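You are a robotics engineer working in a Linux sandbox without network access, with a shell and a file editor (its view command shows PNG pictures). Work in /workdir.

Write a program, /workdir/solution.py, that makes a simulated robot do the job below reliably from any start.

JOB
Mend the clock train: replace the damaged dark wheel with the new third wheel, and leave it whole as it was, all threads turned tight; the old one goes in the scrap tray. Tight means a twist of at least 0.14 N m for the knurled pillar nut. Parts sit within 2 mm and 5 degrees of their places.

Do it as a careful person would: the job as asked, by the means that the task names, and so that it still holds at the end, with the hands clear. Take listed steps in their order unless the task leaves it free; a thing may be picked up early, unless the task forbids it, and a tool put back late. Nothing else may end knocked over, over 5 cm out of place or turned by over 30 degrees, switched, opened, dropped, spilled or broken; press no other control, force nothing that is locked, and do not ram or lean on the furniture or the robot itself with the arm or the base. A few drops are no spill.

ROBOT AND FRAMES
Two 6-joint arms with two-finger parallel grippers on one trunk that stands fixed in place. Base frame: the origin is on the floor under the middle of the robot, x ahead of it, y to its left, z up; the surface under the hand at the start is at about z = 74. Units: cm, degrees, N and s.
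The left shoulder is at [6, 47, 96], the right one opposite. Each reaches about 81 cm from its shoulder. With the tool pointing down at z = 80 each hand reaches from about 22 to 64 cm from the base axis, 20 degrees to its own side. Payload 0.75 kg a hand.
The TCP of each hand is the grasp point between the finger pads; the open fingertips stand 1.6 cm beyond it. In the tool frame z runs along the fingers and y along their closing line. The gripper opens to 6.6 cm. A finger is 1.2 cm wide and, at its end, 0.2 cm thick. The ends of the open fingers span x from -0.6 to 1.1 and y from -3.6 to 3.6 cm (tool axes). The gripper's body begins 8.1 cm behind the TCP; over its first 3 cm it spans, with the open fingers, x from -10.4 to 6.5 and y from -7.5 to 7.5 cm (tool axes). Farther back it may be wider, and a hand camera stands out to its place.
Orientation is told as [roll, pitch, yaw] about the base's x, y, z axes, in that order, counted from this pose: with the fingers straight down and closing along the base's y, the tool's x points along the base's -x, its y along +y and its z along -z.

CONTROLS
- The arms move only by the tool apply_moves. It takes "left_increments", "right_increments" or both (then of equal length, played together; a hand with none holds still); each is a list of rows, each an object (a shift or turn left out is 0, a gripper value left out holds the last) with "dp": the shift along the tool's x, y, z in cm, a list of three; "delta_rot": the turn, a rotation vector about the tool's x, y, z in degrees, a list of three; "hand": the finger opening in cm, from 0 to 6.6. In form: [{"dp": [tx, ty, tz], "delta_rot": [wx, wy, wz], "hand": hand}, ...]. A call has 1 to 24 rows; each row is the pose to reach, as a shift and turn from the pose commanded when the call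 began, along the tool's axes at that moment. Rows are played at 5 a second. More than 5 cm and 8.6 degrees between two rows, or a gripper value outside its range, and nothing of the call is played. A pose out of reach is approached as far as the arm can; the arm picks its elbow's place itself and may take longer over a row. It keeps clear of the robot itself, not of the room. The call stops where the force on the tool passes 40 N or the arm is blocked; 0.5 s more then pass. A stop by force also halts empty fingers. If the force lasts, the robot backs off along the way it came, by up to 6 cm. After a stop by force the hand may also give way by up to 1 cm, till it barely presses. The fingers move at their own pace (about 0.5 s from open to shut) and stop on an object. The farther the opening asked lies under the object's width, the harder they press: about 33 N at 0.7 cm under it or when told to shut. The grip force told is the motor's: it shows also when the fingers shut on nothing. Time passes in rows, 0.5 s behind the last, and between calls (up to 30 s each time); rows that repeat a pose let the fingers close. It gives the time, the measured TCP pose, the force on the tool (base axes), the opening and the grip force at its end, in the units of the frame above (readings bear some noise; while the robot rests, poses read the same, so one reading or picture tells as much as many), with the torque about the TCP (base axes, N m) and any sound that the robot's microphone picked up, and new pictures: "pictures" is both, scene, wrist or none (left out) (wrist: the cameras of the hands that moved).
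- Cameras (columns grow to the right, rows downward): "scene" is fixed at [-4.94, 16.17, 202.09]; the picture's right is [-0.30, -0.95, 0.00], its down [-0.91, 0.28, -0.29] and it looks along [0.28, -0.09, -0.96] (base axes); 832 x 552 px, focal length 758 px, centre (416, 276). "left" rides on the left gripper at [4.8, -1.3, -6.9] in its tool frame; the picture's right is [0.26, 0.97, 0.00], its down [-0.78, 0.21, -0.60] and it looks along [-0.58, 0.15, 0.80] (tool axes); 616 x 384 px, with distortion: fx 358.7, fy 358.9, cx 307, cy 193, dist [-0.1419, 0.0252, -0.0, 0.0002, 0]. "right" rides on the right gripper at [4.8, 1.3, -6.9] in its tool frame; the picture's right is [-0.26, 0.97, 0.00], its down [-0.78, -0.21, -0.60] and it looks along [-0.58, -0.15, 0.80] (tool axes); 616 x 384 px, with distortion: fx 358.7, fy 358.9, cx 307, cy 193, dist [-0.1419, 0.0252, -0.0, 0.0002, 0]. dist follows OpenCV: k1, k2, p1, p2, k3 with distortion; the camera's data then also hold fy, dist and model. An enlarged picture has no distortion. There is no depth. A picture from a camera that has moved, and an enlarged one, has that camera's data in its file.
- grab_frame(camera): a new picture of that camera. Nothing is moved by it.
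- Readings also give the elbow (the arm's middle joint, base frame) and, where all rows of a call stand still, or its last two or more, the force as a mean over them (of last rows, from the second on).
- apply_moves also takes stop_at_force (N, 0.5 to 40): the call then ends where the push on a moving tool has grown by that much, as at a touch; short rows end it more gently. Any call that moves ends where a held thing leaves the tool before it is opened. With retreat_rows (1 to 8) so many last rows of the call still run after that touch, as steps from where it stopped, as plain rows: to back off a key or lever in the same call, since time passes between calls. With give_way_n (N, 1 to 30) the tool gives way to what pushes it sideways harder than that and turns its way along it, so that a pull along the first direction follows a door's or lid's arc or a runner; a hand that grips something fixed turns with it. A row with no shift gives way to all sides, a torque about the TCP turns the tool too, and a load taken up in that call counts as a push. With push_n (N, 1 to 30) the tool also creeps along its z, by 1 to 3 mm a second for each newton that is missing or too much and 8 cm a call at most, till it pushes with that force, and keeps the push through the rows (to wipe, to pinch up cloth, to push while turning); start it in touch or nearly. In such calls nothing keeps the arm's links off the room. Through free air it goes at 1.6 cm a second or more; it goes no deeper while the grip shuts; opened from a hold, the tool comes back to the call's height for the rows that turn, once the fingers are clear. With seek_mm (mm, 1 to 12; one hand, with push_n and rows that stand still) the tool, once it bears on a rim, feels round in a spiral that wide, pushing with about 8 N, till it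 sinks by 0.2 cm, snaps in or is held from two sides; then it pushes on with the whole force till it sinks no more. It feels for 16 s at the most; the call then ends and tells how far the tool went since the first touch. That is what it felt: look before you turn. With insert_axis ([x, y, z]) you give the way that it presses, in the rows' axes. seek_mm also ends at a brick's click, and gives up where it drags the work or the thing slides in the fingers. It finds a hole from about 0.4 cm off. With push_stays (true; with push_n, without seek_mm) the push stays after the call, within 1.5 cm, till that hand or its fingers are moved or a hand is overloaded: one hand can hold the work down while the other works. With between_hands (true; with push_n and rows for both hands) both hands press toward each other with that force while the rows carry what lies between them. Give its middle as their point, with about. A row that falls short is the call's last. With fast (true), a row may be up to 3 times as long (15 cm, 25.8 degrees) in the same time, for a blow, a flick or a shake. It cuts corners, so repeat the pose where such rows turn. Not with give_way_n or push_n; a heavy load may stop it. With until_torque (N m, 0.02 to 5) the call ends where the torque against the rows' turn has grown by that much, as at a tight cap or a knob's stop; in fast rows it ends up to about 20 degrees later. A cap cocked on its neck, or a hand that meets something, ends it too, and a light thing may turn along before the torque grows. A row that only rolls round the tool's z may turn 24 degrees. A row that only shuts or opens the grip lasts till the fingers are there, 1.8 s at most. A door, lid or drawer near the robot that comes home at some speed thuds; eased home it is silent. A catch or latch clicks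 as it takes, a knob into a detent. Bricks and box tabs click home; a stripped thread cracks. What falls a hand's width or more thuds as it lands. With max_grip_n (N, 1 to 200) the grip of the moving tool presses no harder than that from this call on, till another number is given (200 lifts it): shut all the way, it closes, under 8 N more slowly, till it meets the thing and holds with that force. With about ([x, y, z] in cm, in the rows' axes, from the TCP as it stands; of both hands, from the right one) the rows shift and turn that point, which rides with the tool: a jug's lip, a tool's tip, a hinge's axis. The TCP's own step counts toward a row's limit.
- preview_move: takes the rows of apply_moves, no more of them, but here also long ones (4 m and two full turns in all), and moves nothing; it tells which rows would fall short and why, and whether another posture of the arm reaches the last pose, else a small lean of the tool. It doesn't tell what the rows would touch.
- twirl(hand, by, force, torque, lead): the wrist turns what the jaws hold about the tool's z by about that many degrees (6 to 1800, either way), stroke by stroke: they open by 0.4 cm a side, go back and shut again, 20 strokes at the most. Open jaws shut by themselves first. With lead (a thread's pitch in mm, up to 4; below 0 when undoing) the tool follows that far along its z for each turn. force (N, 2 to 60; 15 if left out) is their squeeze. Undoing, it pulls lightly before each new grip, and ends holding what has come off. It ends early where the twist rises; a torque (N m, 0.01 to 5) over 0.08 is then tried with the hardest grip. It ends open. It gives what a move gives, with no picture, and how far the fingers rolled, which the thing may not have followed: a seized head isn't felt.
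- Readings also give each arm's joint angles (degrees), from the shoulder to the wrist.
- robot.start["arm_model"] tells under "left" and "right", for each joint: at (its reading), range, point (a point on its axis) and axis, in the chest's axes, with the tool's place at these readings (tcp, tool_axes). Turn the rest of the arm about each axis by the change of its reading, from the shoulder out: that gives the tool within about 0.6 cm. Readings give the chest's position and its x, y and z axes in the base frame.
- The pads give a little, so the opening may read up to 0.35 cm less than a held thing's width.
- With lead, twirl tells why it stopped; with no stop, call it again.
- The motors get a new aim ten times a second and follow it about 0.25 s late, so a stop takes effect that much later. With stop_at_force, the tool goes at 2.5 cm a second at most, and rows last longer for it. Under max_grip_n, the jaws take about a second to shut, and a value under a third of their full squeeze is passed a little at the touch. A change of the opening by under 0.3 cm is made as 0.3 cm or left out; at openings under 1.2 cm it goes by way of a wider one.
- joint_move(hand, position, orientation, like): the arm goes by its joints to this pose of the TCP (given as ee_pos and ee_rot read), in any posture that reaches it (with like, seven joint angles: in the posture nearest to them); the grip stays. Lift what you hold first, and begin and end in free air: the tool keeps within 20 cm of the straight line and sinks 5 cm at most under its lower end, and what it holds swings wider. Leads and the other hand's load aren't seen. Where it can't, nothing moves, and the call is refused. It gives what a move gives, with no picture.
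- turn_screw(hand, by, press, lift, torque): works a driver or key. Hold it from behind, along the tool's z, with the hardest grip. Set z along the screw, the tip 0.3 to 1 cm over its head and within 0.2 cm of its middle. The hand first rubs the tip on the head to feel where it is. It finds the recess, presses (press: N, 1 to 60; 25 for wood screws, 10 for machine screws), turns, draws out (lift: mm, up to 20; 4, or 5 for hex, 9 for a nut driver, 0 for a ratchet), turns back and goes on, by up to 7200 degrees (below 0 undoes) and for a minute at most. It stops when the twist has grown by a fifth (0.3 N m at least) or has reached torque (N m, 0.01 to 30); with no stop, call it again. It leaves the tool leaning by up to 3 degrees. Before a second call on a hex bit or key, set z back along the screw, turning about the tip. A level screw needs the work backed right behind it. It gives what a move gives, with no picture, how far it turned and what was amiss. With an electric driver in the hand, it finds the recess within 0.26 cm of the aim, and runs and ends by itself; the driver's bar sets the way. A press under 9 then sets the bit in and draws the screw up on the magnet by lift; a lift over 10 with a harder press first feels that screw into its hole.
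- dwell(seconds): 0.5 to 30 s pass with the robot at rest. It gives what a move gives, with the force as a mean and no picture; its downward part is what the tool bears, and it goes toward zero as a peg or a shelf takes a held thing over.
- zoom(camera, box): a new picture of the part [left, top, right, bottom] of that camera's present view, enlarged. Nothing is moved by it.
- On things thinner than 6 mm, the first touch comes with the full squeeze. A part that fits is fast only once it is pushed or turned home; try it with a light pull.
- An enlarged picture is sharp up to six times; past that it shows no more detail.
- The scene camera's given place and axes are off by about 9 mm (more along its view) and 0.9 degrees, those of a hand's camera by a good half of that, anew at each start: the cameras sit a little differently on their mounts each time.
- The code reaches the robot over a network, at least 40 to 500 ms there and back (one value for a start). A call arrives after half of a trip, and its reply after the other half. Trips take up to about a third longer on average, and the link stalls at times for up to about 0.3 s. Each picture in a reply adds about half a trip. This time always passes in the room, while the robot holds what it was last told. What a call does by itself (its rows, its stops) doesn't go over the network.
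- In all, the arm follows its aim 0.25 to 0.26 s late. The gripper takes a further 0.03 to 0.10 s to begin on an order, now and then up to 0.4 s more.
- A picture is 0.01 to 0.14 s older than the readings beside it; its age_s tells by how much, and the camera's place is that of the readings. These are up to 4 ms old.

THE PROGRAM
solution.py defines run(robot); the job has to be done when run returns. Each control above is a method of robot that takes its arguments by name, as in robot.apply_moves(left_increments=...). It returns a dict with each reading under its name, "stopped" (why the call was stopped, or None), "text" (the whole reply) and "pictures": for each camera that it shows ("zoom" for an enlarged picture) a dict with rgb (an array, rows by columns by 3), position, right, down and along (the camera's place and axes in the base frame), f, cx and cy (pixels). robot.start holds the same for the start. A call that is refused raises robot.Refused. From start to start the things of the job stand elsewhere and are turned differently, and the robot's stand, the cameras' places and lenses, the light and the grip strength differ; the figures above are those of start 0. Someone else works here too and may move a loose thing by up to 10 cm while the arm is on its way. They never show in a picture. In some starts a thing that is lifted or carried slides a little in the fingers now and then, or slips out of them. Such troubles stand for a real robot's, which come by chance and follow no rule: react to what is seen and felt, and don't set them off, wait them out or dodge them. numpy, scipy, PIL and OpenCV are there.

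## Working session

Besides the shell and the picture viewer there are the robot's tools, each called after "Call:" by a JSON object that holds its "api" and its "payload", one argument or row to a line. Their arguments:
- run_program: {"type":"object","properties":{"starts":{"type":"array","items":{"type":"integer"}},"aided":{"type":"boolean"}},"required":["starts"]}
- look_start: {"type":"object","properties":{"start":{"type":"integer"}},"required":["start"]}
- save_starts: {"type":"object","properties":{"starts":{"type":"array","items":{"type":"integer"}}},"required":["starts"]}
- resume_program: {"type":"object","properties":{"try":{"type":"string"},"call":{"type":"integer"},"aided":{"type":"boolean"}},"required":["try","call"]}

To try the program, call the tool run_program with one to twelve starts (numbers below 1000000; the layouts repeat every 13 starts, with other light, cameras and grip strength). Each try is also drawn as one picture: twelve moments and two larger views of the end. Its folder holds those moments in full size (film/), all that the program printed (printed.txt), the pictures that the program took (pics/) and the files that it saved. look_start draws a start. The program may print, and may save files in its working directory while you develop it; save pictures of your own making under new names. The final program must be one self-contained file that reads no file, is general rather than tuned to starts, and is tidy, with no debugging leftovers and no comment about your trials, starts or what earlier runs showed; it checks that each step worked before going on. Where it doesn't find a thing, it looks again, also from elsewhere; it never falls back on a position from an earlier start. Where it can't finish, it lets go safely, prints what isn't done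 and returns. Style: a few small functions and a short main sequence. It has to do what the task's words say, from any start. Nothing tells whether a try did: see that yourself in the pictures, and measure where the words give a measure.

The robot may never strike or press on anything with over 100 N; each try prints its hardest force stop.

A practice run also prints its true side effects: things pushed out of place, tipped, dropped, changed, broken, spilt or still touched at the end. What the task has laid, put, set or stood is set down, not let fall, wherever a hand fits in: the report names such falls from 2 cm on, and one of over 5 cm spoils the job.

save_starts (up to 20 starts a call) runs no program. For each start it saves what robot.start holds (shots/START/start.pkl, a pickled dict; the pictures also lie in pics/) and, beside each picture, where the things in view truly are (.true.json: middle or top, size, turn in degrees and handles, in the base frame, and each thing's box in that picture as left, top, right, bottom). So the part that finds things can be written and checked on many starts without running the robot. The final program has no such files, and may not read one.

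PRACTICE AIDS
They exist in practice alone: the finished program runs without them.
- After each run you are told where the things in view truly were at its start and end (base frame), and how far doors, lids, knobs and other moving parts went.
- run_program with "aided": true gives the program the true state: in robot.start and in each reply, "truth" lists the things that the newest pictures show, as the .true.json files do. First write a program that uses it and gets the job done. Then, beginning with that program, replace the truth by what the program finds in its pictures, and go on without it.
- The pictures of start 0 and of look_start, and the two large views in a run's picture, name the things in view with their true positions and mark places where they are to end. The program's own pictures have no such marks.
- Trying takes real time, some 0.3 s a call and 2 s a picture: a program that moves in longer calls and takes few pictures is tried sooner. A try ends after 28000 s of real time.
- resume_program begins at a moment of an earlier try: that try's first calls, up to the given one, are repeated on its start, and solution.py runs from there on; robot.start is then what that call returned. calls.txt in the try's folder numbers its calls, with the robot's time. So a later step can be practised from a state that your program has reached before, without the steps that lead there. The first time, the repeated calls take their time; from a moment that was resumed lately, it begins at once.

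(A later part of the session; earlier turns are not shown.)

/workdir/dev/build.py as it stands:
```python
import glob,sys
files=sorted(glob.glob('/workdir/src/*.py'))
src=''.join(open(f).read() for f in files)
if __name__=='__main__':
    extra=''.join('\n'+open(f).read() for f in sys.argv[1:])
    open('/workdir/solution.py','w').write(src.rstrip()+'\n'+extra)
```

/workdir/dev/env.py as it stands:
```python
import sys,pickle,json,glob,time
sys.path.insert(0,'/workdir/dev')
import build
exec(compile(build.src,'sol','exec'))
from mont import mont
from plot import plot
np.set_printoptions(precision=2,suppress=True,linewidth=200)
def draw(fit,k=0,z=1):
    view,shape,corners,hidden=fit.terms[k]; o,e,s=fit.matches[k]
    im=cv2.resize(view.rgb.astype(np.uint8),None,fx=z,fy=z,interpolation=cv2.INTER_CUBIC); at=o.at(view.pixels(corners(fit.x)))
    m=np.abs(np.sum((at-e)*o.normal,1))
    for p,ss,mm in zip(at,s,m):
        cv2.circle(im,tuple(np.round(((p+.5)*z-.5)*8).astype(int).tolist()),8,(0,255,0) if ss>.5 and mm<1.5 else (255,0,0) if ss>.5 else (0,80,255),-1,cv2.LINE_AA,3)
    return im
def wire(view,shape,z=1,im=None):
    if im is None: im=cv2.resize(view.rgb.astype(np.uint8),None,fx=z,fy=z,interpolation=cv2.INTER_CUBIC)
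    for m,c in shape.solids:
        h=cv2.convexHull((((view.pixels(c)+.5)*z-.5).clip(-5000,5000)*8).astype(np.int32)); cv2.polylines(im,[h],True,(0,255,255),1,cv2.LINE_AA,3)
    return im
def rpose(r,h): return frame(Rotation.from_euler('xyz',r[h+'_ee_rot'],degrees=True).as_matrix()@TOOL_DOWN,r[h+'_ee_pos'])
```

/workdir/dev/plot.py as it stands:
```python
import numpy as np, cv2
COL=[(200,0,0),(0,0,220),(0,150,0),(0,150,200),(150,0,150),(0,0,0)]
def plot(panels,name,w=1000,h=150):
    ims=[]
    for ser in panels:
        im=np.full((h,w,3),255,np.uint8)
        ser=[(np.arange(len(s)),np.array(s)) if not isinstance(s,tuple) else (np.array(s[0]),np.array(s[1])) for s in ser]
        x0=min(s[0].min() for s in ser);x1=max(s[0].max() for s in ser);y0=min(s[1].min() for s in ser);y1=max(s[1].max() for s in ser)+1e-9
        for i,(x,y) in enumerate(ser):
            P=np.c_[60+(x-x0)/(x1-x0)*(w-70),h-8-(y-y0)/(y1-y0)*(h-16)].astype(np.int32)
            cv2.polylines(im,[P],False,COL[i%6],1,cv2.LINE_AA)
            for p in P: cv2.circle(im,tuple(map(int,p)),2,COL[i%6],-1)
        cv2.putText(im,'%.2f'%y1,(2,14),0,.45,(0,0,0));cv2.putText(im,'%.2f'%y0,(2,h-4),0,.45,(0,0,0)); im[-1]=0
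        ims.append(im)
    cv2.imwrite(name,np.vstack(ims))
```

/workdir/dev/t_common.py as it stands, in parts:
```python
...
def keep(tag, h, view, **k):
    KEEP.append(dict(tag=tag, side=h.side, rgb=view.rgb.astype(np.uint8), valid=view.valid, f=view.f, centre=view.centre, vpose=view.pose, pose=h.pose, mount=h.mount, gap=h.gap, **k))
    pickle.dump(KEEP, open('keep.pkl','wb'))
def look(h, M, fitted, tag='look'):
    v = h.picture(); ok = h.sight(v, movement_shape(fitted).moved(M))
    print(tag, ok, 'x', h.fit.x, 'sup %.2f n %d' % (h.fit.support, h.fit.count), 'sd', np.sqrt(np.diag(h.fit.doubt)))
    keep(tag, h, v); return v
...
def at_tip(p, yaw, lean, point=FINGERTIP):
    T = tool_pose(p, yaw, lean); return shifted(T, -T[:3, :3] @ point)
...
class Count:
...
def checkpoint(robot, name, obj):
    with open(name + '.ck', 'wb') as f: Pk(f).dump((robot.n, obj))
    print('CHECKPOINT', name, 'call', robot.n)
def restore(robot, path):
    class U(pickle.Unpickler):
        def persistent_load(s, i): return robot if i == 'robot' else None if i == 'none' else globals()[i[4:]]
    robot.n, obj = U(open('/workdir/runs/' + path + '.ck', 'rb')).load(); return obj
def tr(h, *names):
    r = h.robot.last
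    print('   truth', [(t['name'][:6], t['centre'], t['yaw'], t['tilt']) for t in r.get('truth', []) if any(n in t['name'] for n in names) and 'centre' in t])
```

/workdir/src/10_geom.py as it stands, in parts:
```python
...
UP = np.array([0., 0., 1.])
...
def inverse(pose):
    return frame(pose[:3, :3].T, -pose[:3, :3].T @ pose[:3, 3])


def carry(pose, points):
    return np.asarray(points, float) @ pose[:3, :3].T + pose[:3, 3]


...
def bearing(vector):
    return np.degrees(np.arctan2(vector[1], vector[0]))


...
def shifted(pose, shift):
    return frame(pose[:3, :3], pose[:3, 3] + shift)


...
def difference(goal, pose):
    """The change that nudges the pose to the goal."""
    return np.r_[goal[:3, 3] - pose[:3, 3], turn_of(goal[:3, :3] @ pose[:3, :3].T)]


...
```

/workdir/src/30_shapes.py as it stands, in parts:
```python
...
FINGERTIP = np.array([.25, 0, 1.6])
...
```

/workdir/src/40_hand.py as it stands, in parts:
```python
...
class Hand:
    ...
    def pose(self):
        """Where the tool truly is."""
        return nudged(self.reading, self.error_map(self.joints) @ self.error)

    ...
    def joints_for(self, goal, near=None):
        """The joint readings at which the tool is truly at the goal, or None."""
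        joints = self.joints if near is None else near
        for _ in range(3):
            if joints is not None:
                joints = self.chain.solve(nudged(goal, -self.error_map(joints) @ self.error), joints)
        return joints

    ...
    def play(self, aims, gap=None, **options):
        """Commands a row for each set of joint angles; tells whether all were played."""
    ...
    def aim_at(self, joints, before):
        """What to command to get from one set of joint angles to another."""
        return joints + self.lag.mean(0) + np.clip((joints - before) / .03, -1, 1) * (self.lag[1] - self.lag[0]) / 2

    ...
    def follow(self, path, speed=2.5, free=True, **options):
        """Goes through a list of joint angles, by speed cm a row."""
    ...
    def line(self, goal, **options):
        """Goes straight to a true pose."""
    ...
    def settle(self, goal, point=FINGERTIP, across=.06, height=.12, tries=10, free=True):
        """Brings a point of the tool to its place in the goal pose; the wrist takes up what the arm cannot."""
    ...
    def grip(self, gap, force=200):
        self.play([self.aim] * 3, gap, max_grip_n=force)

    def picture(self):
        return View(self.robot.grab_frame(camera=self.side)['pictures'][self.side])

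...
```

View /workdir/start0/pics/000_scene.png

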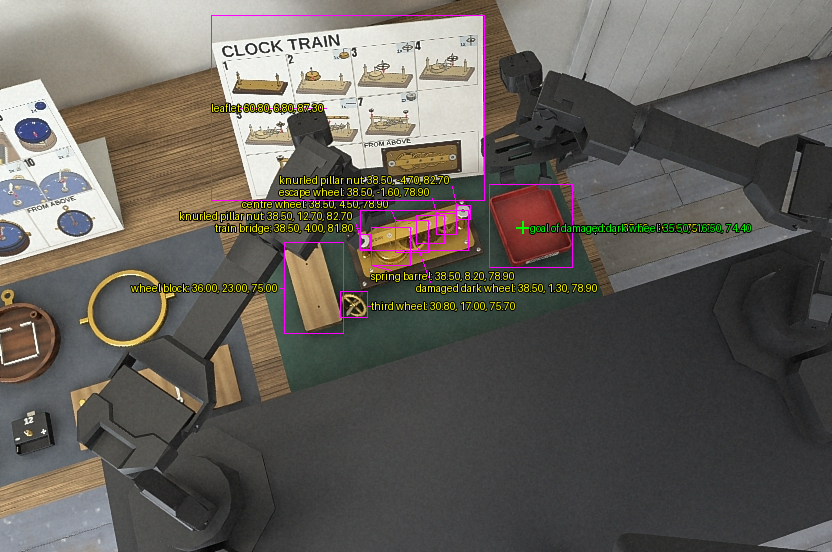

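```bash
cd /workdir && cat runs/009_start5/printed.txt | cut -c1-260 | head -70; ls shots/0 shots/0/pics; python3 -c "
import json
for t in json.load(open('shots/0/pics/'+[f for f in __import__('os').listdir('shots/0/pics') if 'scene' in f and 'true' in f][0])): print(t)
" | cut -c1-250
```

```text
mount True [ 4.83  1.5  -6.58]
look True x [-0.25 -0.32 -0.07  0.04  2.45 -2.93] sup 0.86 n 410 sd [0.06 0.06 0.04 0.16 0.18 0.09]
look True x [ 0.2   0.03 -0.05 -0.15  0.32 -0.17] sup 0.92 n 291 sd [0.04 0.03 0.04 0.17 0.21 0.07]
0 open err [0.12 0.08 0.01] end [ 0.   -0.    0.16] 2.04 [  3.    2.4 -11.3] [ 0.11 -0.15 -0.06] 18.1 None
1 open err [0.12 0.04 0.07] end [0.03 0.02 0.22] 2.1 [  3.7   5.3 -11.2] [ 0.12 -0.13 -0.06] 28.5 None
   truth [('knurle', [38.5, 2.7, 82.7], -90.0, 0), ('knurle', [38.5, -14.7, 82.9], -169.0, 0)]
2 open err [-0.08 -0.03  0.01] end [-0.1  -0.04  0.38] 2.04 [ 1.4  1.7 -9.5] [ 0.1  -0.09 -0.02] 39.5 None
3 open err [0.11 0.17 0.1 ] end [0.07 0.01 0.55] 2.04 [  4.2   5.4 -10.1] [ 0.12 -0.17 -0.05] 50.1 None
   truth [('knurle', [38.5, 2.7, 82.7], -90.0, 0), ('knurle', [38.5, -14.7, 83.0], 109.0, 0)]
4 open err [-0.04 -0.09  0.17] end [-0.12 -0.06  0.69] 2.1 [  0.5   1.5 -12.6] [ 0.12 -0.11 -0.02] 60.7 None
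5 open err [0.01 0.12 0.14] end [0.01 0.   0.71] 2.04 [  1.3   2.  -10.8] [ 0.13 -0.09 -0.05] 71.3 None
   truth [('knurle', [38.5, 2.7, 82.7], -90.0, 0), ('knurle', [38.5, -14.7, 83.2], 25.0, 0)]
6 open err [ 0.02 -0.01  0.09] end [-0.14 -0.17  1.  ] 2.09 [-0.2  1.3 -2.1] [ 0.04  0.01 -0.03] 82.2 None
7 open err [0.09 0.03 0.27] end [-0.02 -0.07  1.09] 2.04 [ 0.9  1.4 -0.9] [-0.01  0.02 -0.05] 93.0 None
   truth [('knurle', [38.5, 2.7, 82.7], -90.0, 0), ('knurle', [38.5, -14.7, 83.6], -63.0, 1)]
8 open err [ 0.03 -0.04  0.05] end [-0.19 -0.2   1.01] 0.0 [ 0.1 -0.2 -1.9] [ 0.05 -0.01 -0.01] 103.8 None
9 open err [0.1  0.01 0.04] end [-0.15 -0.15  1.14] 0.0 [ 0.2  0.3 -1.1] [ 0.07 -0.05 -0.03] 114.3 None
   truth [('knurle', [38.5, 2.7, 82.7], -90.0, 0), ('knurle', [22.6, -17.4, 74.7], -78.0, 0)]
10 open err [0.1  0.03 0.05] end [-0.27 -0.27  1.16] 0.0 [-0.7  0.8 -2.2] [ 0.03 -0.05 -0.03] 125.2 None
11 open err [-0.08  0.01  0.02] end [-0.3  -0.25  1.11] 0.0 [ 0.8  0.2 -1.7] [ 0.01 -0.07 -0.03] 135.7 None
   truth [('knurle', [38.5, 2.7, 82.7], -90.0, 0), ('knurle', [22.6, -17.4, 74.7], -78.0, 0)]
12 open err [-0.02  0.03 -0.02] end [-0.2  -0.2   1.29] 0.0 [ 0.3  0.2 -2.9] [ 0.04 -0.02 -0.01] 146.7 None
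13 open err [-0.02  0.07  0.03] end [-0.2  -0.21  1.25] 0.0 [-0.4  0.5 -2.5] [ 0.05 -0.08  0.01] 157.1 None
   truth [('knurle', [38.5, 2.7, 82.7], -90.0, 0), ('knurle', [22.6, -17.4, 74.7], -78.0, 0)]
down t 171.3 tip [ 27.59 -18.92  74.63] gap 0.0 17.7 F [-1.2 -2.5  1.9] T [-0.01  0.04  0.02] lag [ 0.18 -0.03 -0.82  0.44 -0.15 -0.44]  
   truth [('knurle', [38.5, 2.7, 82.7], -90.0, 0), ('knurle', [22.6, -17.4, 74.7], -78.0, 0)]
CHECKPOINT nut1 call 81
look False x [ 0.03  0.    0.14  0.19 -0.14 -0.26] sup 0.58 n 32 sd [0.08 0.04 0.09 0.55 0.7  0.47]
0 open err [-0.16  0.07 -0.05] end [-0.16 -0.11  0.21] 2.06 [ -1.8   1.1 -10.7] [ 0.04 -0.05 -0.11] 195.4 None
1 open err [0.08 0.03 0.02] end [-0.17 -0.05  0.33] 2.06 [ -0.9   2.9 -10.5] [ 0.08 -0.04 -0.09] 203.9 None
   truth [('knurle', [38.5, 2.7, 82.7], 107.0, 0), ('knurle', [22.6, -17.4, 74.7], -78.0, 0)]
2 open err [-0.08  0.08  0.12] end [-0.16 -0.09  0.39] 2.06 [-0.7  1.7 -9.5] [ 0.07 -0.07 -0.05] 212.8 None
3 open err [ 0.05 -0.01 -0.1 ] end [-0.16 -0.06  0.37] 2.09 [ -1.1   2.3 -10.6] [ 0.09 -0.06 -0.1 ] 221.3 None
   truth [('knurle', [38.5, 2.7, 82.8], -59.0, 0), ('knurle', [22.6, -17.4, 74.7], -78.0, 0)]
mount True [ 4.54 -1.35 -7.04]
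look True x [ 0.04  0.36  0.01 -0.36  1.66  5.96] sup 0.79 n 417 sd [0.05 0.05 0.04 0.15 0.15 0.09]
look True x [ 0.01 -0.02 -0.07  0.03  0.07  0.29] sup 0.91 n 235 sd [0.06 0.05 0.04 0.29 0.34 0.12]
0 open err [-0.02 -0.11  0.03] end [-0.05  0.04  0.19] 2.04 [  2.   -0.2 -12.7] [-0.05 -0.07  0.01] 251.1 None
1 open err [ 0.04 -0.05  0.06] end [-0.04 -0.08  0.22] 2.07 [ 3.5 -5.2 -9.9] [-0.12 -0.06 -0.06] 261.7 None
   truth [('knurle', [38.5, 2.7, 83.0], -142.0, 0), ('knurle', [22.6, -17.4, 74.7], -78.0, 0)]
2 open err [-0.12  0.05 -0.04] end [-0.06  0.07  0.26] 2.1 [  1.   -1.4 -11.5] [-0.06 -0.11 -0.07] 272.5 None
3 open err [ 0.05 -0.13  0.1 ] end [-0.03 -0.09  0.44] 2.04 [  2.9  -3.  -10.8] [-0.19 -0.08 -0.07] 282.9 None
   truth [('knurle', [38.5, 2.7, 83.2], 136.0, 0), ('knurle', [22.6, -17.4, 74.7], -78.0, 0)]
4 open err [-0.01 -0.08  0.1 ] end [-0.06  0.01  0.68] 2.09 [ -0.1  -0.5 -10.9] [-0.14 -0.06 -0.1 ] 293.8 None
5 open err [-0.03 -0.08  0.06] end [-0.14  0.07  0.99] 2.09 [ 0.3 -1.9 -2.8] [-0.07 -0.03 -0.04] 304.3 None
   truth [('knurle', [38.4, 2.8, 83.7], 56.0, 0), ('knurle', [22.6, -17.4, 74.7], -78.0, 0)]
6 open err [-0.04  0.06  0.16] end [-0.06  0.05  0.9 ] 2.04 [-0.2  0.7 -2.3] [-0.01 -0.02 -0.02] 315.2 None
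7 open err [ 0.1  -0.09  0.22] end [-0.09 -0.04  1.08] 2.04 [ 1.7 -2.9 -0.7] [-0.05 -0.02 -0.04] 325.7 None
   truth [('knurle', [38.4, 2.8, 83.6], -20.0, 0), ('knurle', [22.6, -17.4, 74.7], -78.0, 0)]
8 open err [-0.01 -0.    0.17] end [-0.1   0.09  1.12] 2.1 [-0.7  1.9 -1.9] [-0.02 -0.02 -0.05] 336.7 None
9 open err [ 0.1  -0.12 -0.09] end [-0.19  0.12  1.1 ] 2.04 [ 0.6 -1.6 -2.6] [-0.05  0.01 -0.04] 347.1 None
   truth [('knurle', [38.3, 3.0, 83.7], -99.0, 1), ('knurle', [22.6, -17.4, 74.7], -78.0, 0)]
10 open err [-0.02 -0.02  0.08] end [-0.1   0.16  1.27] 2.04 [-0.7  0.5 -2. ] [-0.04 -0.01 -0.06] 358.0 None
11 open err [-0.05  0.04 -0.01] end [-0.05  0.12  1.  ] 2.1 [ 0.8 -1.4 -2.5] [-0.09 -0.07 -0.04] 368.5 None
   truth [('knurle', [38.5, 2.7, 83.4], -177.0, 0), ('knurle', [22.6, -17.4, 74.7], -78.0, 0)]
12 open err [ 0.02 -0.   -0.03] end [-0.09  0.07  1.15] 2.04 [ 1.6 -1.8 -2.3] [-0.07  0.   -0.04] 379.3 None
13 open err [-0.07 -0.01 -0.02] end [-0.11  0.17  1.14] 2.07 [ 0.8 -1.6 -2.4] [-0.07 -0.03 -0.03] 389.9 None
   truth [('knurle', [38.4, 2.8, 83.6], 102.0, 1), ('knurle', [22.6, -17.4, 74.7], -78.0, 0)]
down t 404.5 tip [29.56  5.89 74.7 ] gap 2.06 22.2 F [-2.8  3.8  4.3] T [0.06 0.05 0.06] lag [ 0.39 -0.29 -0.81  0.09 -0.05 -0.54]  
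   truth [('knurle', [29.7, 5.7, 74.7], -64.0, 0), ('knurle', [22.6, -17.4, 74.7], -78.0, 0)]
CHECKPOINT nut2 call 195
shots/0:
pics
start.pkl

shots/0/pics:
000_left.json
000_left.png
000_left.true.json
000_right.json
000_right.png
000_right.true.json
000_scene.json
000_scene.png
000_scene.true.json
time_s
things
```

```bash
cd /workdir && cat > dev/t5.py <<'EOF'
def pic(h, tag, *names):
    v = h.picture(); keep(tag, h, v, truth=h.robot.last.get('truth')); tr(h, *names); return v
def brief(h, tag, G):
    print(tag, 't', h.reply['time'], 'd', difference(h.pose, G), 'gap', h.gap, 'F', h.force, 'T', h.torque, h.reply['stopped'] or '', [l for l in h.reply['text'].split('\n') if not l.startswith(('left', 'right', 'chest', 'time'))] or '')
def retry(h, G, offs, up, name, P):
    for off in offs:
        Go = shifted(G, np.r_[off, 0])
        h.line(shifted(Go, UP * up), speed=.6); h.settle(shifted(Go, UP * up), P, tries=5); brief(h, 'above %s' % (off,), G)
        h.line(shifted(Go, UP * -.4), speed=.25, free=False); brief(h, '   down', G); pic(h, 'down', name)
        h.line(shifted(h.pose, UP * up), speed=.4, free=False); brief(h, '   up', G)
def run(robot):
    robot = Count(robot); M, h, g = restore(robot, '009_start5/nut2')
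    fitted = {'third', 'escape', 'bridge'}
    G = at_tip(carry(M, [0, 0, 7.2]), 90, 0)
    h.follow([h.joints_for(shifted(G, UP * 6))], gap=3.4); look(h, M, fitted)
    h.line(shifted(G, UP * 2)); look(h, M, fitted)
    h.line(G, speed=1); h.settle(G); brief(h, 'at', G); h.grip(0); brief(h, 'gripped', G); pic(h, 'gripped', 'bridge')
    h.line(shifted(G, UP * 2.2), speed=.3); brief(h, 'lifted', G); pic(h, 'bridge_up', 'bridge', 'wheel', 'barrel')
    checkpoint(robot, 'bridge_up', (M, h, g, G))
    retry(h, G, [(0, 0), (.12, 0), (0, .2), (-.3, 0)], 2, 'bridge', FINGERTIP)
    pic(h, 'bridge_up2', 'bridge', 'wheel', 'barrel')
    h.line(shifted(G, UP * 4)); pic(h, 'bridge_up3', 'bridge')
    Gp = at_tip(carry(M, [-1, -14, .15]), 90, 0)
    h.line(shifted(Gp, UP * 11)); h.line(shifted(Gp, UP * 1.5)); pic(h, 'bridge_low', 'bridge'); h.line(Gp, speed=.3); brief(h, 'parked', Gp); h.grip(3.4)
    h.line(shifted(Gp, UP * 4)); pic(h, 'bridge_parked', 'bridge'); h.line(shifted(Gp, UP * 12)); pic(h, 'bridge_parked2', 'bridge')
    checkpoint(robot, 'bridge_off', (M, h, g))
    fitted = {'third', 'escape'}
    p = carry(M, [5.58, 0, 6.75]); G = at_tip(p, 40, 25)
    h.follow([h.joints_for(shifted(G, UP * 6))], gap=2); look(h, M, fitted)
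    h.line(shifted(G, UP * 2)); look(h, M, fitted)
    h.line(G, speed=1); h.settle(G); brief(h, 'at', G); h.grip(0); brief(h, 'gripped', G); pic(h, 'e_gripped', 'escape')
    h.line(shifted(G, UP * 1.2), speed=.3); brief(h, 'lifted', G); pic(h, 'e_up', 'wheel')
    checkpoint(robot, 'escape_up', (M, h, g, G))
    retry(h, G, [(0, 0), (.1, 0), (-.2, 0), (0, -.3)], 1.0, 'escape', inverse(G)[:3, :3] @ carry(M, [5.58, 0, 1.6]) + inverse(G)[:3, 3])
    pic(h, 'e_up2', 'wheel')
EOF
python3 dev/build.py dev/t_common.py dev/t5.py
```

```text
(no output)
```

Call:
{"api": "resume_program", "payload": {
  "try": "009_start5",
  "call": 195,
  "aided": true
}}

```text
start 5: the program ran to its end; ended at 545 s after 109 calls; force stops 0; side effects: ct escape is still touched; picture: runs/010_start5/film.png
truly, at the start (base frame, cm): spring barrel middle [38.5, -1.8, 78.9], turned -90.0 degrees; centre wheel middle [38.5, -5.5, 78.9], turned -90.0 degrees; third wheel middle [33.7, 23.4, 75.7], turned 78.0 degrees; escape wheel middle [38.5, -11.6, 78.9], turned -90.0 degrees; train bridge middle [38.5, -6.0, 81.8], turned -90.0 degrees; knurled pillar nut middle [38.5, 2.7, 82.7], turned -90.0 degrees; knurled pillar nut middle [38.5, -14.7, 82.7], turned -90.0 degrees; damaged dark wheel middle [38.5, -8.8, 78.9], turned -90.0 degrees; scrap top [35.5, -26.5, 74.4], turned -90.0 degrees; wheel block middle [36.0, 13.0, 75.0], turned -90.0 degrees; scrap tray middle [35.5, -26.5, 75.2], turned -90.0 degrees; sweep hand middle [25.5, 33.5, 76.1], turned -90.0 degrees; long clock hand middle [25.9, 39.0, 76.0], turned -90.0 degrees; leaflet middle [65.5, -8.2, 87.3], turned -99.0 degrees; hands board middle [25.7, 43.0, 75.0], turned -90.0 degrees; short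 clock hand middle [25.0, 44.5, 76.0], turned -90.0 degrees
truly, at the end (base frame, cm): spring barrel middle [38.5, -1.8, 78.9], turned -90.0 degrees; centre wheel middle [38.5, -5.5, 78.9], turned -90.0 degrees; third wheel middle [33.7, 23.4, 75.7], turned 78.0 degrees; escape wheel middle [38.5, -11.9, 80.4], turned -93.0 degrees; train bridge middle [24.6, -5.1, 74.2], turned -91.0 degrees; knurled pillar nut middle [29.7, 5.7, 74.7], turned -64.0 degrees; knurled pillar nut middle [22.6, -17.4, 74.7], turned -78.0 degrees; damaged dark wheel middle [38.5, -8.8, 78.9], turned -90.0 degrees; scrap tray middle [35.4, -26.8, 75.2], turned -88.0 degrees; sweep hand middle [25.5, 33.5, 76.1], turned -90.0 degrees; long clock hand middle [25.9, 39.0, 76.0], turned -90.0 degrees; wheel block middle [36.0, 13.0, 75.0], turned -90.0 degrees; leaflet middle [65.5, -8.2, 87.3], turned -99.0 degrees; hands board middle [25.7, 43.0, 75.0], turned -90.0 degrees; short clock hand middle [25.0, 44.5, 76.0], turned -90.0 degrees; glazed clock bezel middle [42.0, 44.5, 74.7], turned -90.0 degrees
 [0.1  0.1  0.08 0.31 0.3  0.22]
look True x [ 0.   -0.01 -0.03  0.09  0.07 -0.01] sup 0.90 n 160 sd [0.06 0.05 0.04 0.23 0.32 0.15]
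at t 502.4 d [-0.06  0.14  0.15  0.05 -0.12  0.3 ] gap 1.95 F [0.  2.  3.3] T [-0.14  0.01 -0.04]  
gripped t 504.0 d [ 0.12 -0.05  0.16 -0.04  0.09 -0.45] gap 0.52 F [-0.3  1.2 -0.1] T [-0.01  0.06 -0.03]  
   truth [('escape', [38.5, -11.7, 78.9], -91.0, 1)]
lifted t 506.1 d [ 0.06 -0.09  1.27 -0.19  0.23 -0.22] gap 0.52 F [-0.9 -0.3 -2.6] T [ 0.03 -0.05  0.  ]  
   truth [('centre', [38.5, -5.5, 78.9], -90.0, 0), ('third ', [33.7, 23.4, 75.7], 78.0, 60), ('escape', [38.5, -11.7, 80.0], -91.0, 1), ('damage', [38.5, -8.8, 78.9], -90.0, 0), ('wheel ', [36.0, 13.0, 75.0], -90.0, 0)]
CHECKPOINT escape_up call 270
above (0, 0) t 509.6 d [ 0.04 -0.01  1.03  0.21  0.05 -0.06] gap 0.52 F [ 0.   1.  -0.5] T [-0.01  0.03 -0.01]  
   down t 511.7 d [ 0.1   0.16  0.13  0.66 -0.52  0.37] gap 0.52 F [-0.6 -1.8  9.8] T [-0.04 -0.06 -0.03]  
   truth [('escape', [38.5, -11.5, 78.9], -91.0, 2)]
   up t 513.6 d [ 0.08  0.09  1.27  0.58 -0.44  0.59] gap 0.52 F [-0.3 -0.7 -2.7] T [ 0.   -0.03 -0.01]  
above (0.1, 0) t 519.8 d [ 0.18  0.05  1.03  0.34 -0.1  -0.17] gap 0.52 F [ 0.7  0.9 -1.1] T [ 0.02 -0.04  0.03]  
   down t 522.0 d [ 0.3   0.19  0.07  0.7  -0.61 -0.14] gap 0.52 F [-1.1 -1.   9.2] T [-0.05  0.03 -0.02]  
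   truth [('escape', [38.6, -11.5, 78.9], -93.0, 3)]
   up t 523.9 d [ 0.32  0.27  1.26  0.56 -0.45 -0.01] gap 0.52 F [-0.5  0.6 -2.9] T [ 0.05 -0.03  0.02]  
above (-0.2, 0) t 530.2 d [-0.13  0.12  1.    0.58  0.13 -0.4 ] gap 0.52 F [0.2 1.1 0.8] T [-0.07  0.05  0.  ]  
   down t 532.4 d [ 0.22  0.47  0.55  1.38 -1.06  0.03] gap 0.52 F [ 1.2  1.6 10. ] T [-0.06  0.03 -0.01]  
   truth [('escape', [38.4, -11.4, 79.5], -93.0, 9)]
   up t 534.3 d [ 0.29  0.56  1.71  1.51 -1.21  0.25] gap 0.52 F [-1.5  0.8 -2.3] T [ 0.04 -0.05  0.  ]  
above (0, -0.3) t 540.5 d [ 0.05 -0.31  1.01 -0.01 -0.16 -0.41] gap 0.52 F [-0.1 -0.5 -0.9] T [ 0.04 -0.02  0.02]  
   down t 542.7 d [ 0.46 -0.04  0.36  1.27 -1.05  0.09] gap 0.52 F [ 1.   0.1 10.9] T [-0.09  0.04  0.  ]  
   truth [('escape', [38.5, -12.1, 79.4], -93.0, 16)]
   up t 544.6 d [ 0.52  0.1   1.39  1.56 -0.89 -0.22] gap 0.52 F [-0.4 -0.2 -2.5] T [ 0.03 -0.04 -0.01]  
   truth [('centre', [38.5, -5.5, 78.9], -90.0, 0), ('third ', [33.7, 23.4, 75.7], 78.0, 60), ('escape', [38.5, -11.9, 80.4], -93.0, 16), ('damage', [38.5, -8.8, 78.9], -90.0, 0), ('wheel ', [36.0, 13.0, 75.0], -90.0, 0)]
```

```bash
cd /workdir; head -48 runs/010_start5/printed.txt | cut -c1-330
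```

```text
look True x [ 0.11 -0.03  0.12 -0.11 -0.26 -0.14] sup 0.73 n 312 sd [0.02 0.02 0.03 0.14 0.1  0.1 ]
look True x [ 0.01 -0.02 -0.    0.05 -0.04  0.02] sup 0.73 n 347 sd [0.01 0.01 0.02 0.12 0.07 0.07]
at t 430.8 d [-0.11  0.1  -0.05  0.3   0.42  0.33] gap 3.49 F [-4.8 -3.5  1.3] T [ 0.04 -0.04 -0.04]  
gripped t 432.4 d [ 0.01  0.04 -0.03  0.31  0.43  0.33] gap 1.97 F [-3.2 -5.2  0.3] T [ 0.08 -0.04  0.01]  
   truth [('train ', [38.5, -6.0, 81.8], -90.0, 0)]
lifted t 435.3 d [-0.03 -0.05  1.81 -0.27  0.23  0.32] gap 1.97 F [ 0.   0.7 -3.2] T [0.06 0.02 0.01]  
   truth [('spring', [38.5, -1.8, 78.9], -90.0, 0), ('centre', [38.5, -5.5, 78.9], -90.0, 0), ('third ', [33.7, 23.4, 75.7], 78.0, 60), ('escape', [38.5, -11.6, 78.9], -90.0, 0), ('train ', [38.5, -6.1, 83.7], -90.0, 2), ('damage', [38.5, -8.8, 78.9], -90.0, 0), ('wheel ', [36.0, 13.0, 75.0], -90.0, 0)]
CHECKPOINT bridge_up call 214
above (0, 0) t 439.8 d [-0.03  0.03  2.07  0.01  0.04 -0.28] gap 1.97 F [-0.2 -0.9 -0.9] T [ 0.03 -0.05 -0.03]  
   down t 442.7 d [-0.04  0.05 -0.07  0.21  0.02  0.22] gap 1.97 F [-0.1  1.2  7.9] T [-0.05  0.09  0.  ]  
   truth [('train ', [38.5, -6.0, 81.8], -90.0, 0)]
   up t 445.3 d [-0.09  0.    1.74 -0.08  0.23  0.31] gap 1.97 F [-0.8 -0.8 -3.1] T [ 0.03 -0.02 -0.04]  
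above (0.12, 0) t 447.6 d [ 0.16  0.03  2.    0.03 -0.16  0.02] gap 1.97 F [ 1.7  2.4 -1.4] T [-0.04 -0.04 -0.01]  
   down t 450.6 d [-0.04  0.04 -0.05  0.    0.21  0.23] gap 1.97 F [-0.7 -0.7 10. ] T [-0.14  0.04 -0.05]  
   truth [('train ', [38.5, -6.0, 81.8], -90.0, 0)]
   up t 453.1 d [-0.07 -0.02  1.6  -0.39  0.63  0.23] gap 1.97 F [-0.1 -0.5 -3. ] T [ 0.02 -0.06 -0.01]  
above (0, 0.2) t 457.2 d [ 0.01  0.15  1.91 -0.08  0.14  0.13] gap 1.97 F [ 3.4  3.1 -2.1] T [0.01 0.06 0.03]  
   down t 460.1 d [-0.    0.08 -0.06 -0.1   0.11  0.13] gap 1.97 F [ 0.5 -1.4 10.5] T [-0.18  0.11  0.04]  
   truth [('train ', [38.5, -6.0, 81.8], -90.0, 0)]
   up t 462.7 d [ 0.    0.09  1.83 -0.18  0.13  0.22] gap 1.97 F [-0.9 -0.4 -3.2] T [ 0.04 -0.01  0.  ]  
above (-0.3, 0) t 465.9 d [-0.33 -0.02  1.93  0.31  0.25 -0.  ] gap 1.97 F [-1.8 -1.3 -1.7] T [ 0.   -0.02 -0.04]  
   down t 468.9 d [-0.2   0.12  0.57  0.49 -0.37 -0.28] gap 1.97 F [-0.1 -0.7 13.4] T [-0.14  0.13 -0.04]  
   truth [('train ', [38.3, -6.0, 82.5], -91.0, 5)]
   up t 471.4 d [-0.19  0.1   2.62  0.51 -0.34 -0.29] gap 1.97 F [-0.8  0.2 -3.8] T [ 0.02 -0.03 -0.04]  
   truth [('spring', [38.5, -1.8, 78.9], -90.0, 0), ('centre', [38.5, -5.5, 78.9], -90.0, 0), ('third ', [33.7, 23.4, 75.7], 78.0, 60), ('escape', [38.5, -11.6, 78.9], -90.0, 0), ('train ', [38.3, -6.0, 84.6], -91.0, 5), ('damage', [38.5, -8.8, 78.9], -90.0, 0), ('wheel ', [36.0, 13.0, 75.0], -90.0, 0)]
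   truth [('train ', [38.7, -6.2, 86.1], -91.0, 5)]
   truth [('train ', [24.4, -5.4, 76.5], -91.0, 5)]
parked t 480.4 d [ 0.15  0.09  0.13  0.15 -0.08  0.16] gap 1.97 F [-1.1 -3.7 -0.1] T [-0.03  0.07  0.02]  
   truth [('train ', [24.6, -5.1, 74.2], -91.0, 0)]
   truth [('train ', [24.6, -5.1, 74.2], -91.0, 0)]
CHECKPOINT bridge_off call 251
look True x [-0.03  0.02  0.12  0.35  0.43  0.03] sup 0.93 n 142 sd [0.1  0.1  0.08 0.31 0.3  0.22]
look True x [ 0.   -0.01 -0.03  0.09  0.07 -0.01] sup 0.90 n 160 sd [0.06 0.05 0.04 0.23 0.32 0.15]
at t 502.4 d [-0.06  0.14  0.15  0.05 -0.12  0.3 ] gap 1.95 F [0.  2.  3.3] T [-0.14  0.01 -0.04]  
gripped t 504.0 d [ 0.12 -0.05  0.16 -0.04  0.09 -0.45] gap 0.52 F [-0.3  1.2 -0.1] T [-0.01  0.06 -0.03]  
   truth [('escape', [38.5, -11.7, 78.9], -91.0, 1)]
lifted t 506.1 d [ 0.06 -0.09  1.27 -0.19  0.23 -0.22] gap 0.52 F [-0.9 -0.3 -2.6] T [ 0.03 -0.05  0.  ]  
   truth [('centre', [38.5, -5.5, 78.9], -90.0, 0), ('third ', [33.7, 23.4, 75.7], 78.0, 60), ('escape', [38.5, -11.7, 80.0], -91.0, 1), ('damage', [38.5, -8.8, 78.9], -90.0, 0), ('wheel ', [36.0, 13.0, 75.0], -90.0, 0)]
CHECKPOINT escape_up call 270
above (0, 0) t 509.6 d [ 0.04 -0.01  1.03  0.21  0.05 -0.06] gap 0.52 F [ 0.   1.  -0.5] T [-0.01  0.03 -0.01]  
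   down t 511.7 d [ 0.1   0.16  0.13  0.66 -0.52  0.37] gap 0.52 F [-0.6 -1.8  9.8] T [-0.04 -0.06 -0.03]  
   truth [('escape', [38.5, -11.5, 78.9], -91.0, 2)]
   up t 513.6 d [ 0.08  0.09  1.27  0.58 -0.44  0.59] gap 0.52 F [-0.3 -0.7 -2.7] T [ 0.   -0.03 -0.01]  
above (0.1, 0) t 519.8 d [ 0.18  0.05  1.03  0.34 -0.1  -0.17] gap 0.52 F [ 0.7  0.9 -1.1] T [ 0.02 -0.04  0.03]  
   down t 522.0 d [ 0.3   0.19  0.07  0.7  -0.61 -0.14] gap 0.52 F [-1.1 -1.   9.2] T [-0.05  0.03 -0.02]  
   truth [('escape', [38.6, -11.5, 78.9], -93.0, 3)]
   up t 523.9 d [ 0.32  0.27  1.26  0.56 -0.45 -0.01] gap 0.52 F [-0.5  0.6 -2.9] T [ 0.05 -0.03  0.02]  
above (-0.2, 0) t 530.2 d [-0.13  0.12  1.    0.58  0.13 -0.4 ] gap 0.52 F [0.2 1.1 0.8] T [-0.07  0.05  0.  ]  
```

```bash
cd /workdir && cat dev/mont.py
python3 - <<'EOF'
exec(open('dev/env.py').read())
K=pickle.load(open('runs/010_start5/keep.pkl','rb'))
print([(i,k['tag']) for i,k in enumerate(K)])
sel=[k for k in K if k['tag'] in('bridge_up','bridge_parked2','e_up','e_up2')]
im=np.vstack([np.hstack([sel[0]['rgb'],sel[1]['rgb']]),np.hstack([sel[2]['rgb'],sel[3]['rgb']])])
cv2.imwrite('/tmp/a.png',im[...,::-1])
EOF
```

```text
import numpy as np, cv2
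def mont(ims,name,cols=3,labels=None,scale=1.0):
    h=max(i.shape[0] for i in ims); w=max(i.shape[1] for i in ims); rows=-(-len(ims)//cols)
    W=np.zeros((rows*h,cols*w,3),np.uint8)
    for k,i in enumerate(ims):
        if i.ndim==2: i=np.dstack([i]*3)
        i=np.ascontiguousarray(i).copy()
        if labels: cv2.putText(i,str(labels[k]),(3,16),0,.55,(255,0,255),2)
        W[(k//cols)*h:(k//cols)*h+i.shape[0],(k%cols)*w:(k%cols)*w+i.shape[1]]=i
    if scale!=1: W=cv2.resize(W,None,fx=scale,fy=scale,interpolation=cv2.INTER_AREA)
    cv2.imwrite(name,W[...,::-1])
[(0, 'look'), (1, 'look'), (2, 'gripped'), (3, 'bridge_up'), (4, 'down'), (5, 'down'), (6, 'down'), (7, 'down'), (8, 'bridge_up2'), (9, 'bridge_up3'), (10, 'bridge_low'), (11, 'bridge_parked'), (12, 'bridge_parked2'), (13, 'look'), (14, 'look'), (15, 'e_gripped'), (16, 'e_up'), (17, 'down'), (18, 'down'), (19, 'down'), (20, 'down'), (21, 'e_up2')]
```

View /tmp/a.png

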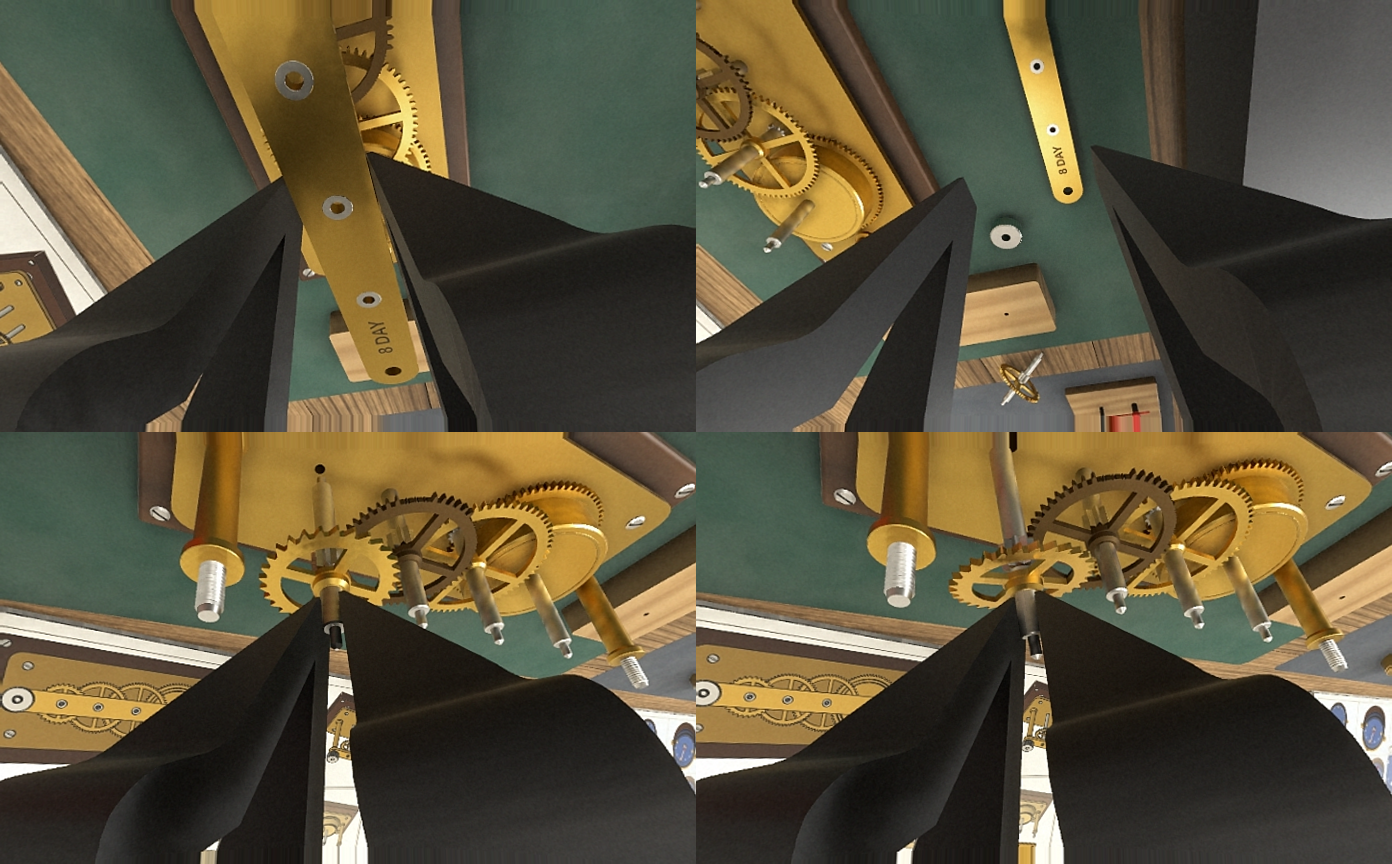

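```bash
cd /workdir && cat >> dev/t_common.py <<'EOF'
def pic(h, tag, *names):
    v = h.picture(); keep(tag, h, v, truth=h.robot.last.get('truth')); tr(h, *names); return v
def extra(h): return [l for l in h.reply['text'].split('\n') if not l.startswith(('left', 'right', 'chest', 'time'))] or ''
def brief(h, tag, G):
    print(tag, 't', h.reply['time'], 'd', difference(h.pose, G), 'gap', h.gap, 'F', h.force, 'T', h.torque, h.reply['stopped'] or '', extra(h))
EOF
cat > dev/t6.py <<'EOF'
def swing(h, p, lean, y0, y1, P, step, rise=0):
    n = int(np.ceil(abs(y1 - y0) / step)); path = [h.joints]
    for k in range(n + 1):
        path.append(h.joints_for(at_tip(p + UP * rise * k / n, y0 + (y1 - y0) * k / n, lean, P), path[-1]))
    return path[1:]
def aims_of(h, path): return [h.aim_at(b, b - (b - a) * (np.abs(b - a) > .12)) for a, b in zip(path, path[1:])]
def log(h, tag, p, P): print(tag, h.reply['time'], carry(h.pose, P) - p, 'gap', h.gap, h.squeeze, 'F', h.force, 'T', h.torque, 'lag', h.aim - h.joints, h.reply['stopped'] or '', extra(h))
def fit_nut(h, M, x, xy, lean, half, step, n, light):
    P = np.array([0, 0, 1.6]) if lean == 0 else np.array([.25, 0, 1.25]); up = .45 if lean == 0 else .9
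    q = np.r_[xy, 74 + up]; az = bearing(q - h.chain.shoulder); G = at_tip(q, az, lean, P)
    h.line(shifted(h.pose, UP * (94 - h.pose[2, 3])))
    h.follow([h.joints_for(shifted(G, UP * 12))], gap=3.4); h.line(shifted(G, UP * 3)); pic(h, 'nut_above', 'nut'); h.line(G, speed=1); h.settle(G, P, across=.1, tries=4); h.grip(0)
    h.line(shifted(G, UP * 12)); pic(h, 'nut_held', 'nut')
    p = carry(M, [x, 0, 8 + up]); az = bearing(p - h.chain.shoulder); G = at_tip(p, az, lean, P)
    h.follow([h.joints_for(shifted(G, UP * 3))]); look(h, M, {'third', 'escape', 'bridge'})
    path = swing(h, p + UP * 1.6, lean, az, az + half, P, 10); h.follow(path[:1], speed=1); A = aims_of(h, path); h.play(A + A[-1:], fast=True)
    G = at_tip(p, az + half, lean, P); h.settle(shifted(G, UP * 1.4), P, tries=5); log(h, 'above', p, P); pic(h, 'nut_over', 'nut')
    for z in (.9, .6, .3):
        h.line(shifted(G, UP * z), speed=.25, free=False); log(h, 'down %s' % z, p, P)
    pic(h, 'nut_down', 'nut'); rise = .6
    for i in range(n):
        A = aims_of(h, swing(h, p + UP * (rise - (.3 if i == 0 else 0)), lean, az + half, az - half, P, step, -half / 1800))
        h.play([h.aim] * 2 + A + A[-1:], 0 if i == 0 else light, fast=True); log(h, 'turned %d' % i, p, P)
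        rise = max(0, rise - half / 1800)
        if i < 2:
            h.line(at_tip(p + UP * (rise + .8), az - half, lean, P), speed=.5, free=False); log(h, '  pull', p, P); pic(h, 'nut_pull', 'nut')
        path = swing(h, p + UP * rise, lean, az - half, az + half, P, step)
        h.play([path[0] + h.lag.mean(0)], fast=True); A = aims_of(h, path); h.play([h.aim] + A + A[-1:], 3.2, fast=True)
    pic(h, 'nut_run', 'nut'); h.grip(0); log(h, 'full', p, P)
    return p, az, P
def wind(h, p, az, P, lean, angles):
    for a in angles:
        j = h.joints_for(at_tip(p, az - a, lean, P)); h.play([h.aim_at(j, h.joints)] * 2, fast=True); log(h, 'wind %d' % a, p, P)
def run(robot):
    robot = Count(robot); M, h, g = restore(robot, '009_start5/nut2')
    p, az, P = fit_nut(h, M, 8.7, (22.6, -17.4), 0, 160, 24, 8, 1.9)
    checkpoint(robot, 'nut_on', (M, h, g, p, az, P))
    wind(h, p, az + 160, P, 0, [2, 4, 6, 8, 11, 14, 18, 24, 32, 45, 60, 80]); pic(h, 'nut_wound', 'nut')
    h.grip(3.4); h.line(shifted(h.pose, UP * 3))
    p, az, P = fit_nut(h, M, -8.7, (29.7, 5.7), 35, 50, 17, 3, 1.9)
    checkpoint(robot, 'nut_lean', (M, h, g, p, az, P))
EOF
python3 dev/build.py dev/t_common.py dev/t6.py
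```

```text
(no output)
```

Call:
{"api": "resume_program", "payload": {
  "try": "009_start5",
  "call": 195,
  "aided": true
}}

```text
start 5: the program crashed; ended at 427 s after 11 calls; force stops 0; side effects: none; picture: runs/011_start5/film.png
truly, at the start (base frame, cm): spring barrel middle [38.5, -1.8, 78.9], turned -90.0 degrees; centre wheel middle [38.5, -5.5, 78.9], turned -90.0 degrees; third wheel middle [33.7, 23.4, 75.7], turned 78.0 degrees; escape wheel middle [38.5, -11.6, 78.9], turned -90.0 degrees; train bridge middle [38.5, -6.0, 81.8], turned -90.0 degrees; knurled pillar nut middle [38.5, 2.7, 82.7], turned -90.0 degrees; knurled pillar nut middle [38.5, -14.7, 82.7], turned -90.0 degrees; damaged dark wheel middle [38.5, -8.8, 78.9], turned -90.0 degrees; scrap top [35.5, -26.5, 74.4], turned -90.0 degrees; wheel block middle [36.0, 13.0, 75.0], turned -90.0 degrees; scrap tray middle [35.5, -26.5, 75.2], turned -90.0 degrees; sweep hand middle [25.5, 33.5, 76.1], turned -90.0 degrees; long clock hand middle [25.9, 39.0, 76.0], turned -90.0 degrees; leaflet middle [65.5, -8.2, 87.3], turned -99.0 degrees; hands board middle [25.7, 43.0, 75.0], turned -90.0 degrees; short clock hand middle [25.0, 44.5, 76.0], turned -90.0 degrees
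truly, at the end (base frame, cm): spring barrel middle [38.5, -1.8, 78.9], turned -90.0 degrees; centre wheel middle [38.5, -5.5, 78.9], turned -90.0 degrees; third wheel middle [33.7, 23.4, 75.7], turned 78.0 degrees; escape wheel middle [38.5, -11.6, 78.9], turned -90.0 degrees; train bridge middle [38.5, -6.0, 81.8], turned -90.0 degrees; knurled pillar nut middle [29.7, 5.7, 74.7], turned -64.0 degrees; knurled pillar nut middle [22.6, -17.4, 74.7], turned -78.0 degrees; damaged dark wheel middle [38.5, -8.8, 78.9], turned -90.0 degrees; scrap top [35.4, -26.8, 74.4], turned -88.0 degrees; scrap tray middle [35.4, -26.8, 75.2], turned -88.0 degrees; sweep hand middle [25.5, 33.5, 76.1], turned -90.0 degrees; wheel block middle [36.0, 13.0, 75.0], turned -90.0 degrees; long clock hand middle [25.9, 39.0, 76.0], turned -90.0 degrees; hands board middle [25.7, 43.0, 75.0], turned -90.0 degrees; short clock hand middle [25.0, 44.5, 76.0], turned -90.0 degrees; glazed clock bezel middle [42.0, 44.5, 74.7], turned -90.0 degrees
   truth [('knurle', [29.7, 5.7, 74.7], -64.0, 0), ('knurle', [22.6, -17.4, 74.7], -78.0, 0)]
Traceback (most recent call last):
  File "solution.py", line 732, in run
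    p, az, P = fit_nut(h, M, 8.7, (22.6, -17.4), 0, 160, 24, 8, 1.9)
               ~~~~~~~^^^^^^^^^^^^^^^^^^^^^^^^^^^^^^^^^^^^^^^^^^^^^^
  File "solution.py", line 709, in fit_nut
    h.line(shifted(G, UP * 12)); pic(h, 'nut_held', 'nut')
    ~~~~~~^^^^^^^^^^^^^^^^^^^^^
  File "solution.py", line 548, in line
    return self.follow(path[1:], **options)
           ~~~~~~~~~~~^^^^^^^^^^^^^^^^^^^^^
  File "solution.py", line 534, in follow
    done = self.play(aims + aims[-1:], **options)
  File "solution.py", line 500, in play
    self.take(self.robot.apply_moves(**{self.side + '_increments': rows}, **options))
              ~~~~~~~~~~~~~~~~~~~~~~^^^^^^^^^^^^^^^^^^^^^^^^^^^^^^^^^^^^^^^^^^^^^^^^
  File "solution.py", line 674, in g
    s.n += 1; r = f(**kw); s.last = r; return r
                  ~^^^^^^
Refused: row 1 steps farther than a row can; nothing moved
```

```bash
cd /workdir; head -52 runs/011_start5/printed.txt | cut -c1-230
```

```text
   truth [('knurle', [29.7, 5.7, 74.7], -64.0, 0), ('knurle', [22.6, -17.4, 74.7], -78.0, 0)]
Traceback (most recent call last):
  File "solution.py", line 732, in run
    p, az, P = fit_nut(h, M, 8.7, (22.6, -17.4), 0, 160, 24, 8, 1.9)
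               ~~~~~~~^^^^^^^^^^^^^^^^^^^^^^^^^^^^^^^^^^^^^^^^^^^^^^
  File "solution.py", line 709, in fit_nut
    h.line(shifted(G, UP * 12)); pic(h, 'nut_held', 'nut')
    ~~~~~~^^^^^^^^^^^^^^^^^^^^^
  File "solution.py", line 548, in line
    return self.follow(path[1:], **options)
           ~~~~~~~~~~~^^^^^^^^^^^^^^^^^^^^^
  File "solution.py", line 534, in follow
    done = self.play(aims + aims[-1:], **options)
  File "solution.py", line 500, in play
    self.take(self.robot.apply_moves(**{self.side + '_increments': rows}, **options))
              ~~~~~~~~~~~~~~~~~~~~~~^^^^^^^^^^^^^^^^^^^^^^^^^^^^^^^^^^^^^^^^^^^^^^^^
  File "solution.py", line 674, in g
    s.n += 1; r = f(**kw); s.last = r; return r
                  ~^^^^^^
Refused: row 1 steps farther than a row can; nothing moved
```

```bash
cd /workdir && tail -13 runs/011_start5/calls.txt | cut -c1-250; python3 - <<'EOF'
exec(open('dev/env.py').read())
K=pickle.load(open('runs/011_start5/keep.pkl','rb'))
cv2.imwrite('/tmp/a.png',K[0]['rgb'][...,::-1]); print(K[0]['pose'])
EOF
```

```text
193 407.9 s grab_frame
194 409.7 s apply_moves
195 412.9 s apply_moves
196 414.1 s apply_moves
197 417.6 s apply_moves
198 419.3 s apply_moves
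199 419.6 s grab_frame
200 420.7 s apply_moves
201 421.7 s apply_moves
202 422.8 s apply_moves
203 423.8 s apply_moves
204 424.7 s apply_moves
205 426.3 s apply_moves
[[ -0.49  -0.87   0.01  22.75]
 [ -0.87   0.49   0.   -17.37]
 [ -0.    -0.    -1.    79.73]
 [  0.     0.     0.     1.  ]]
```

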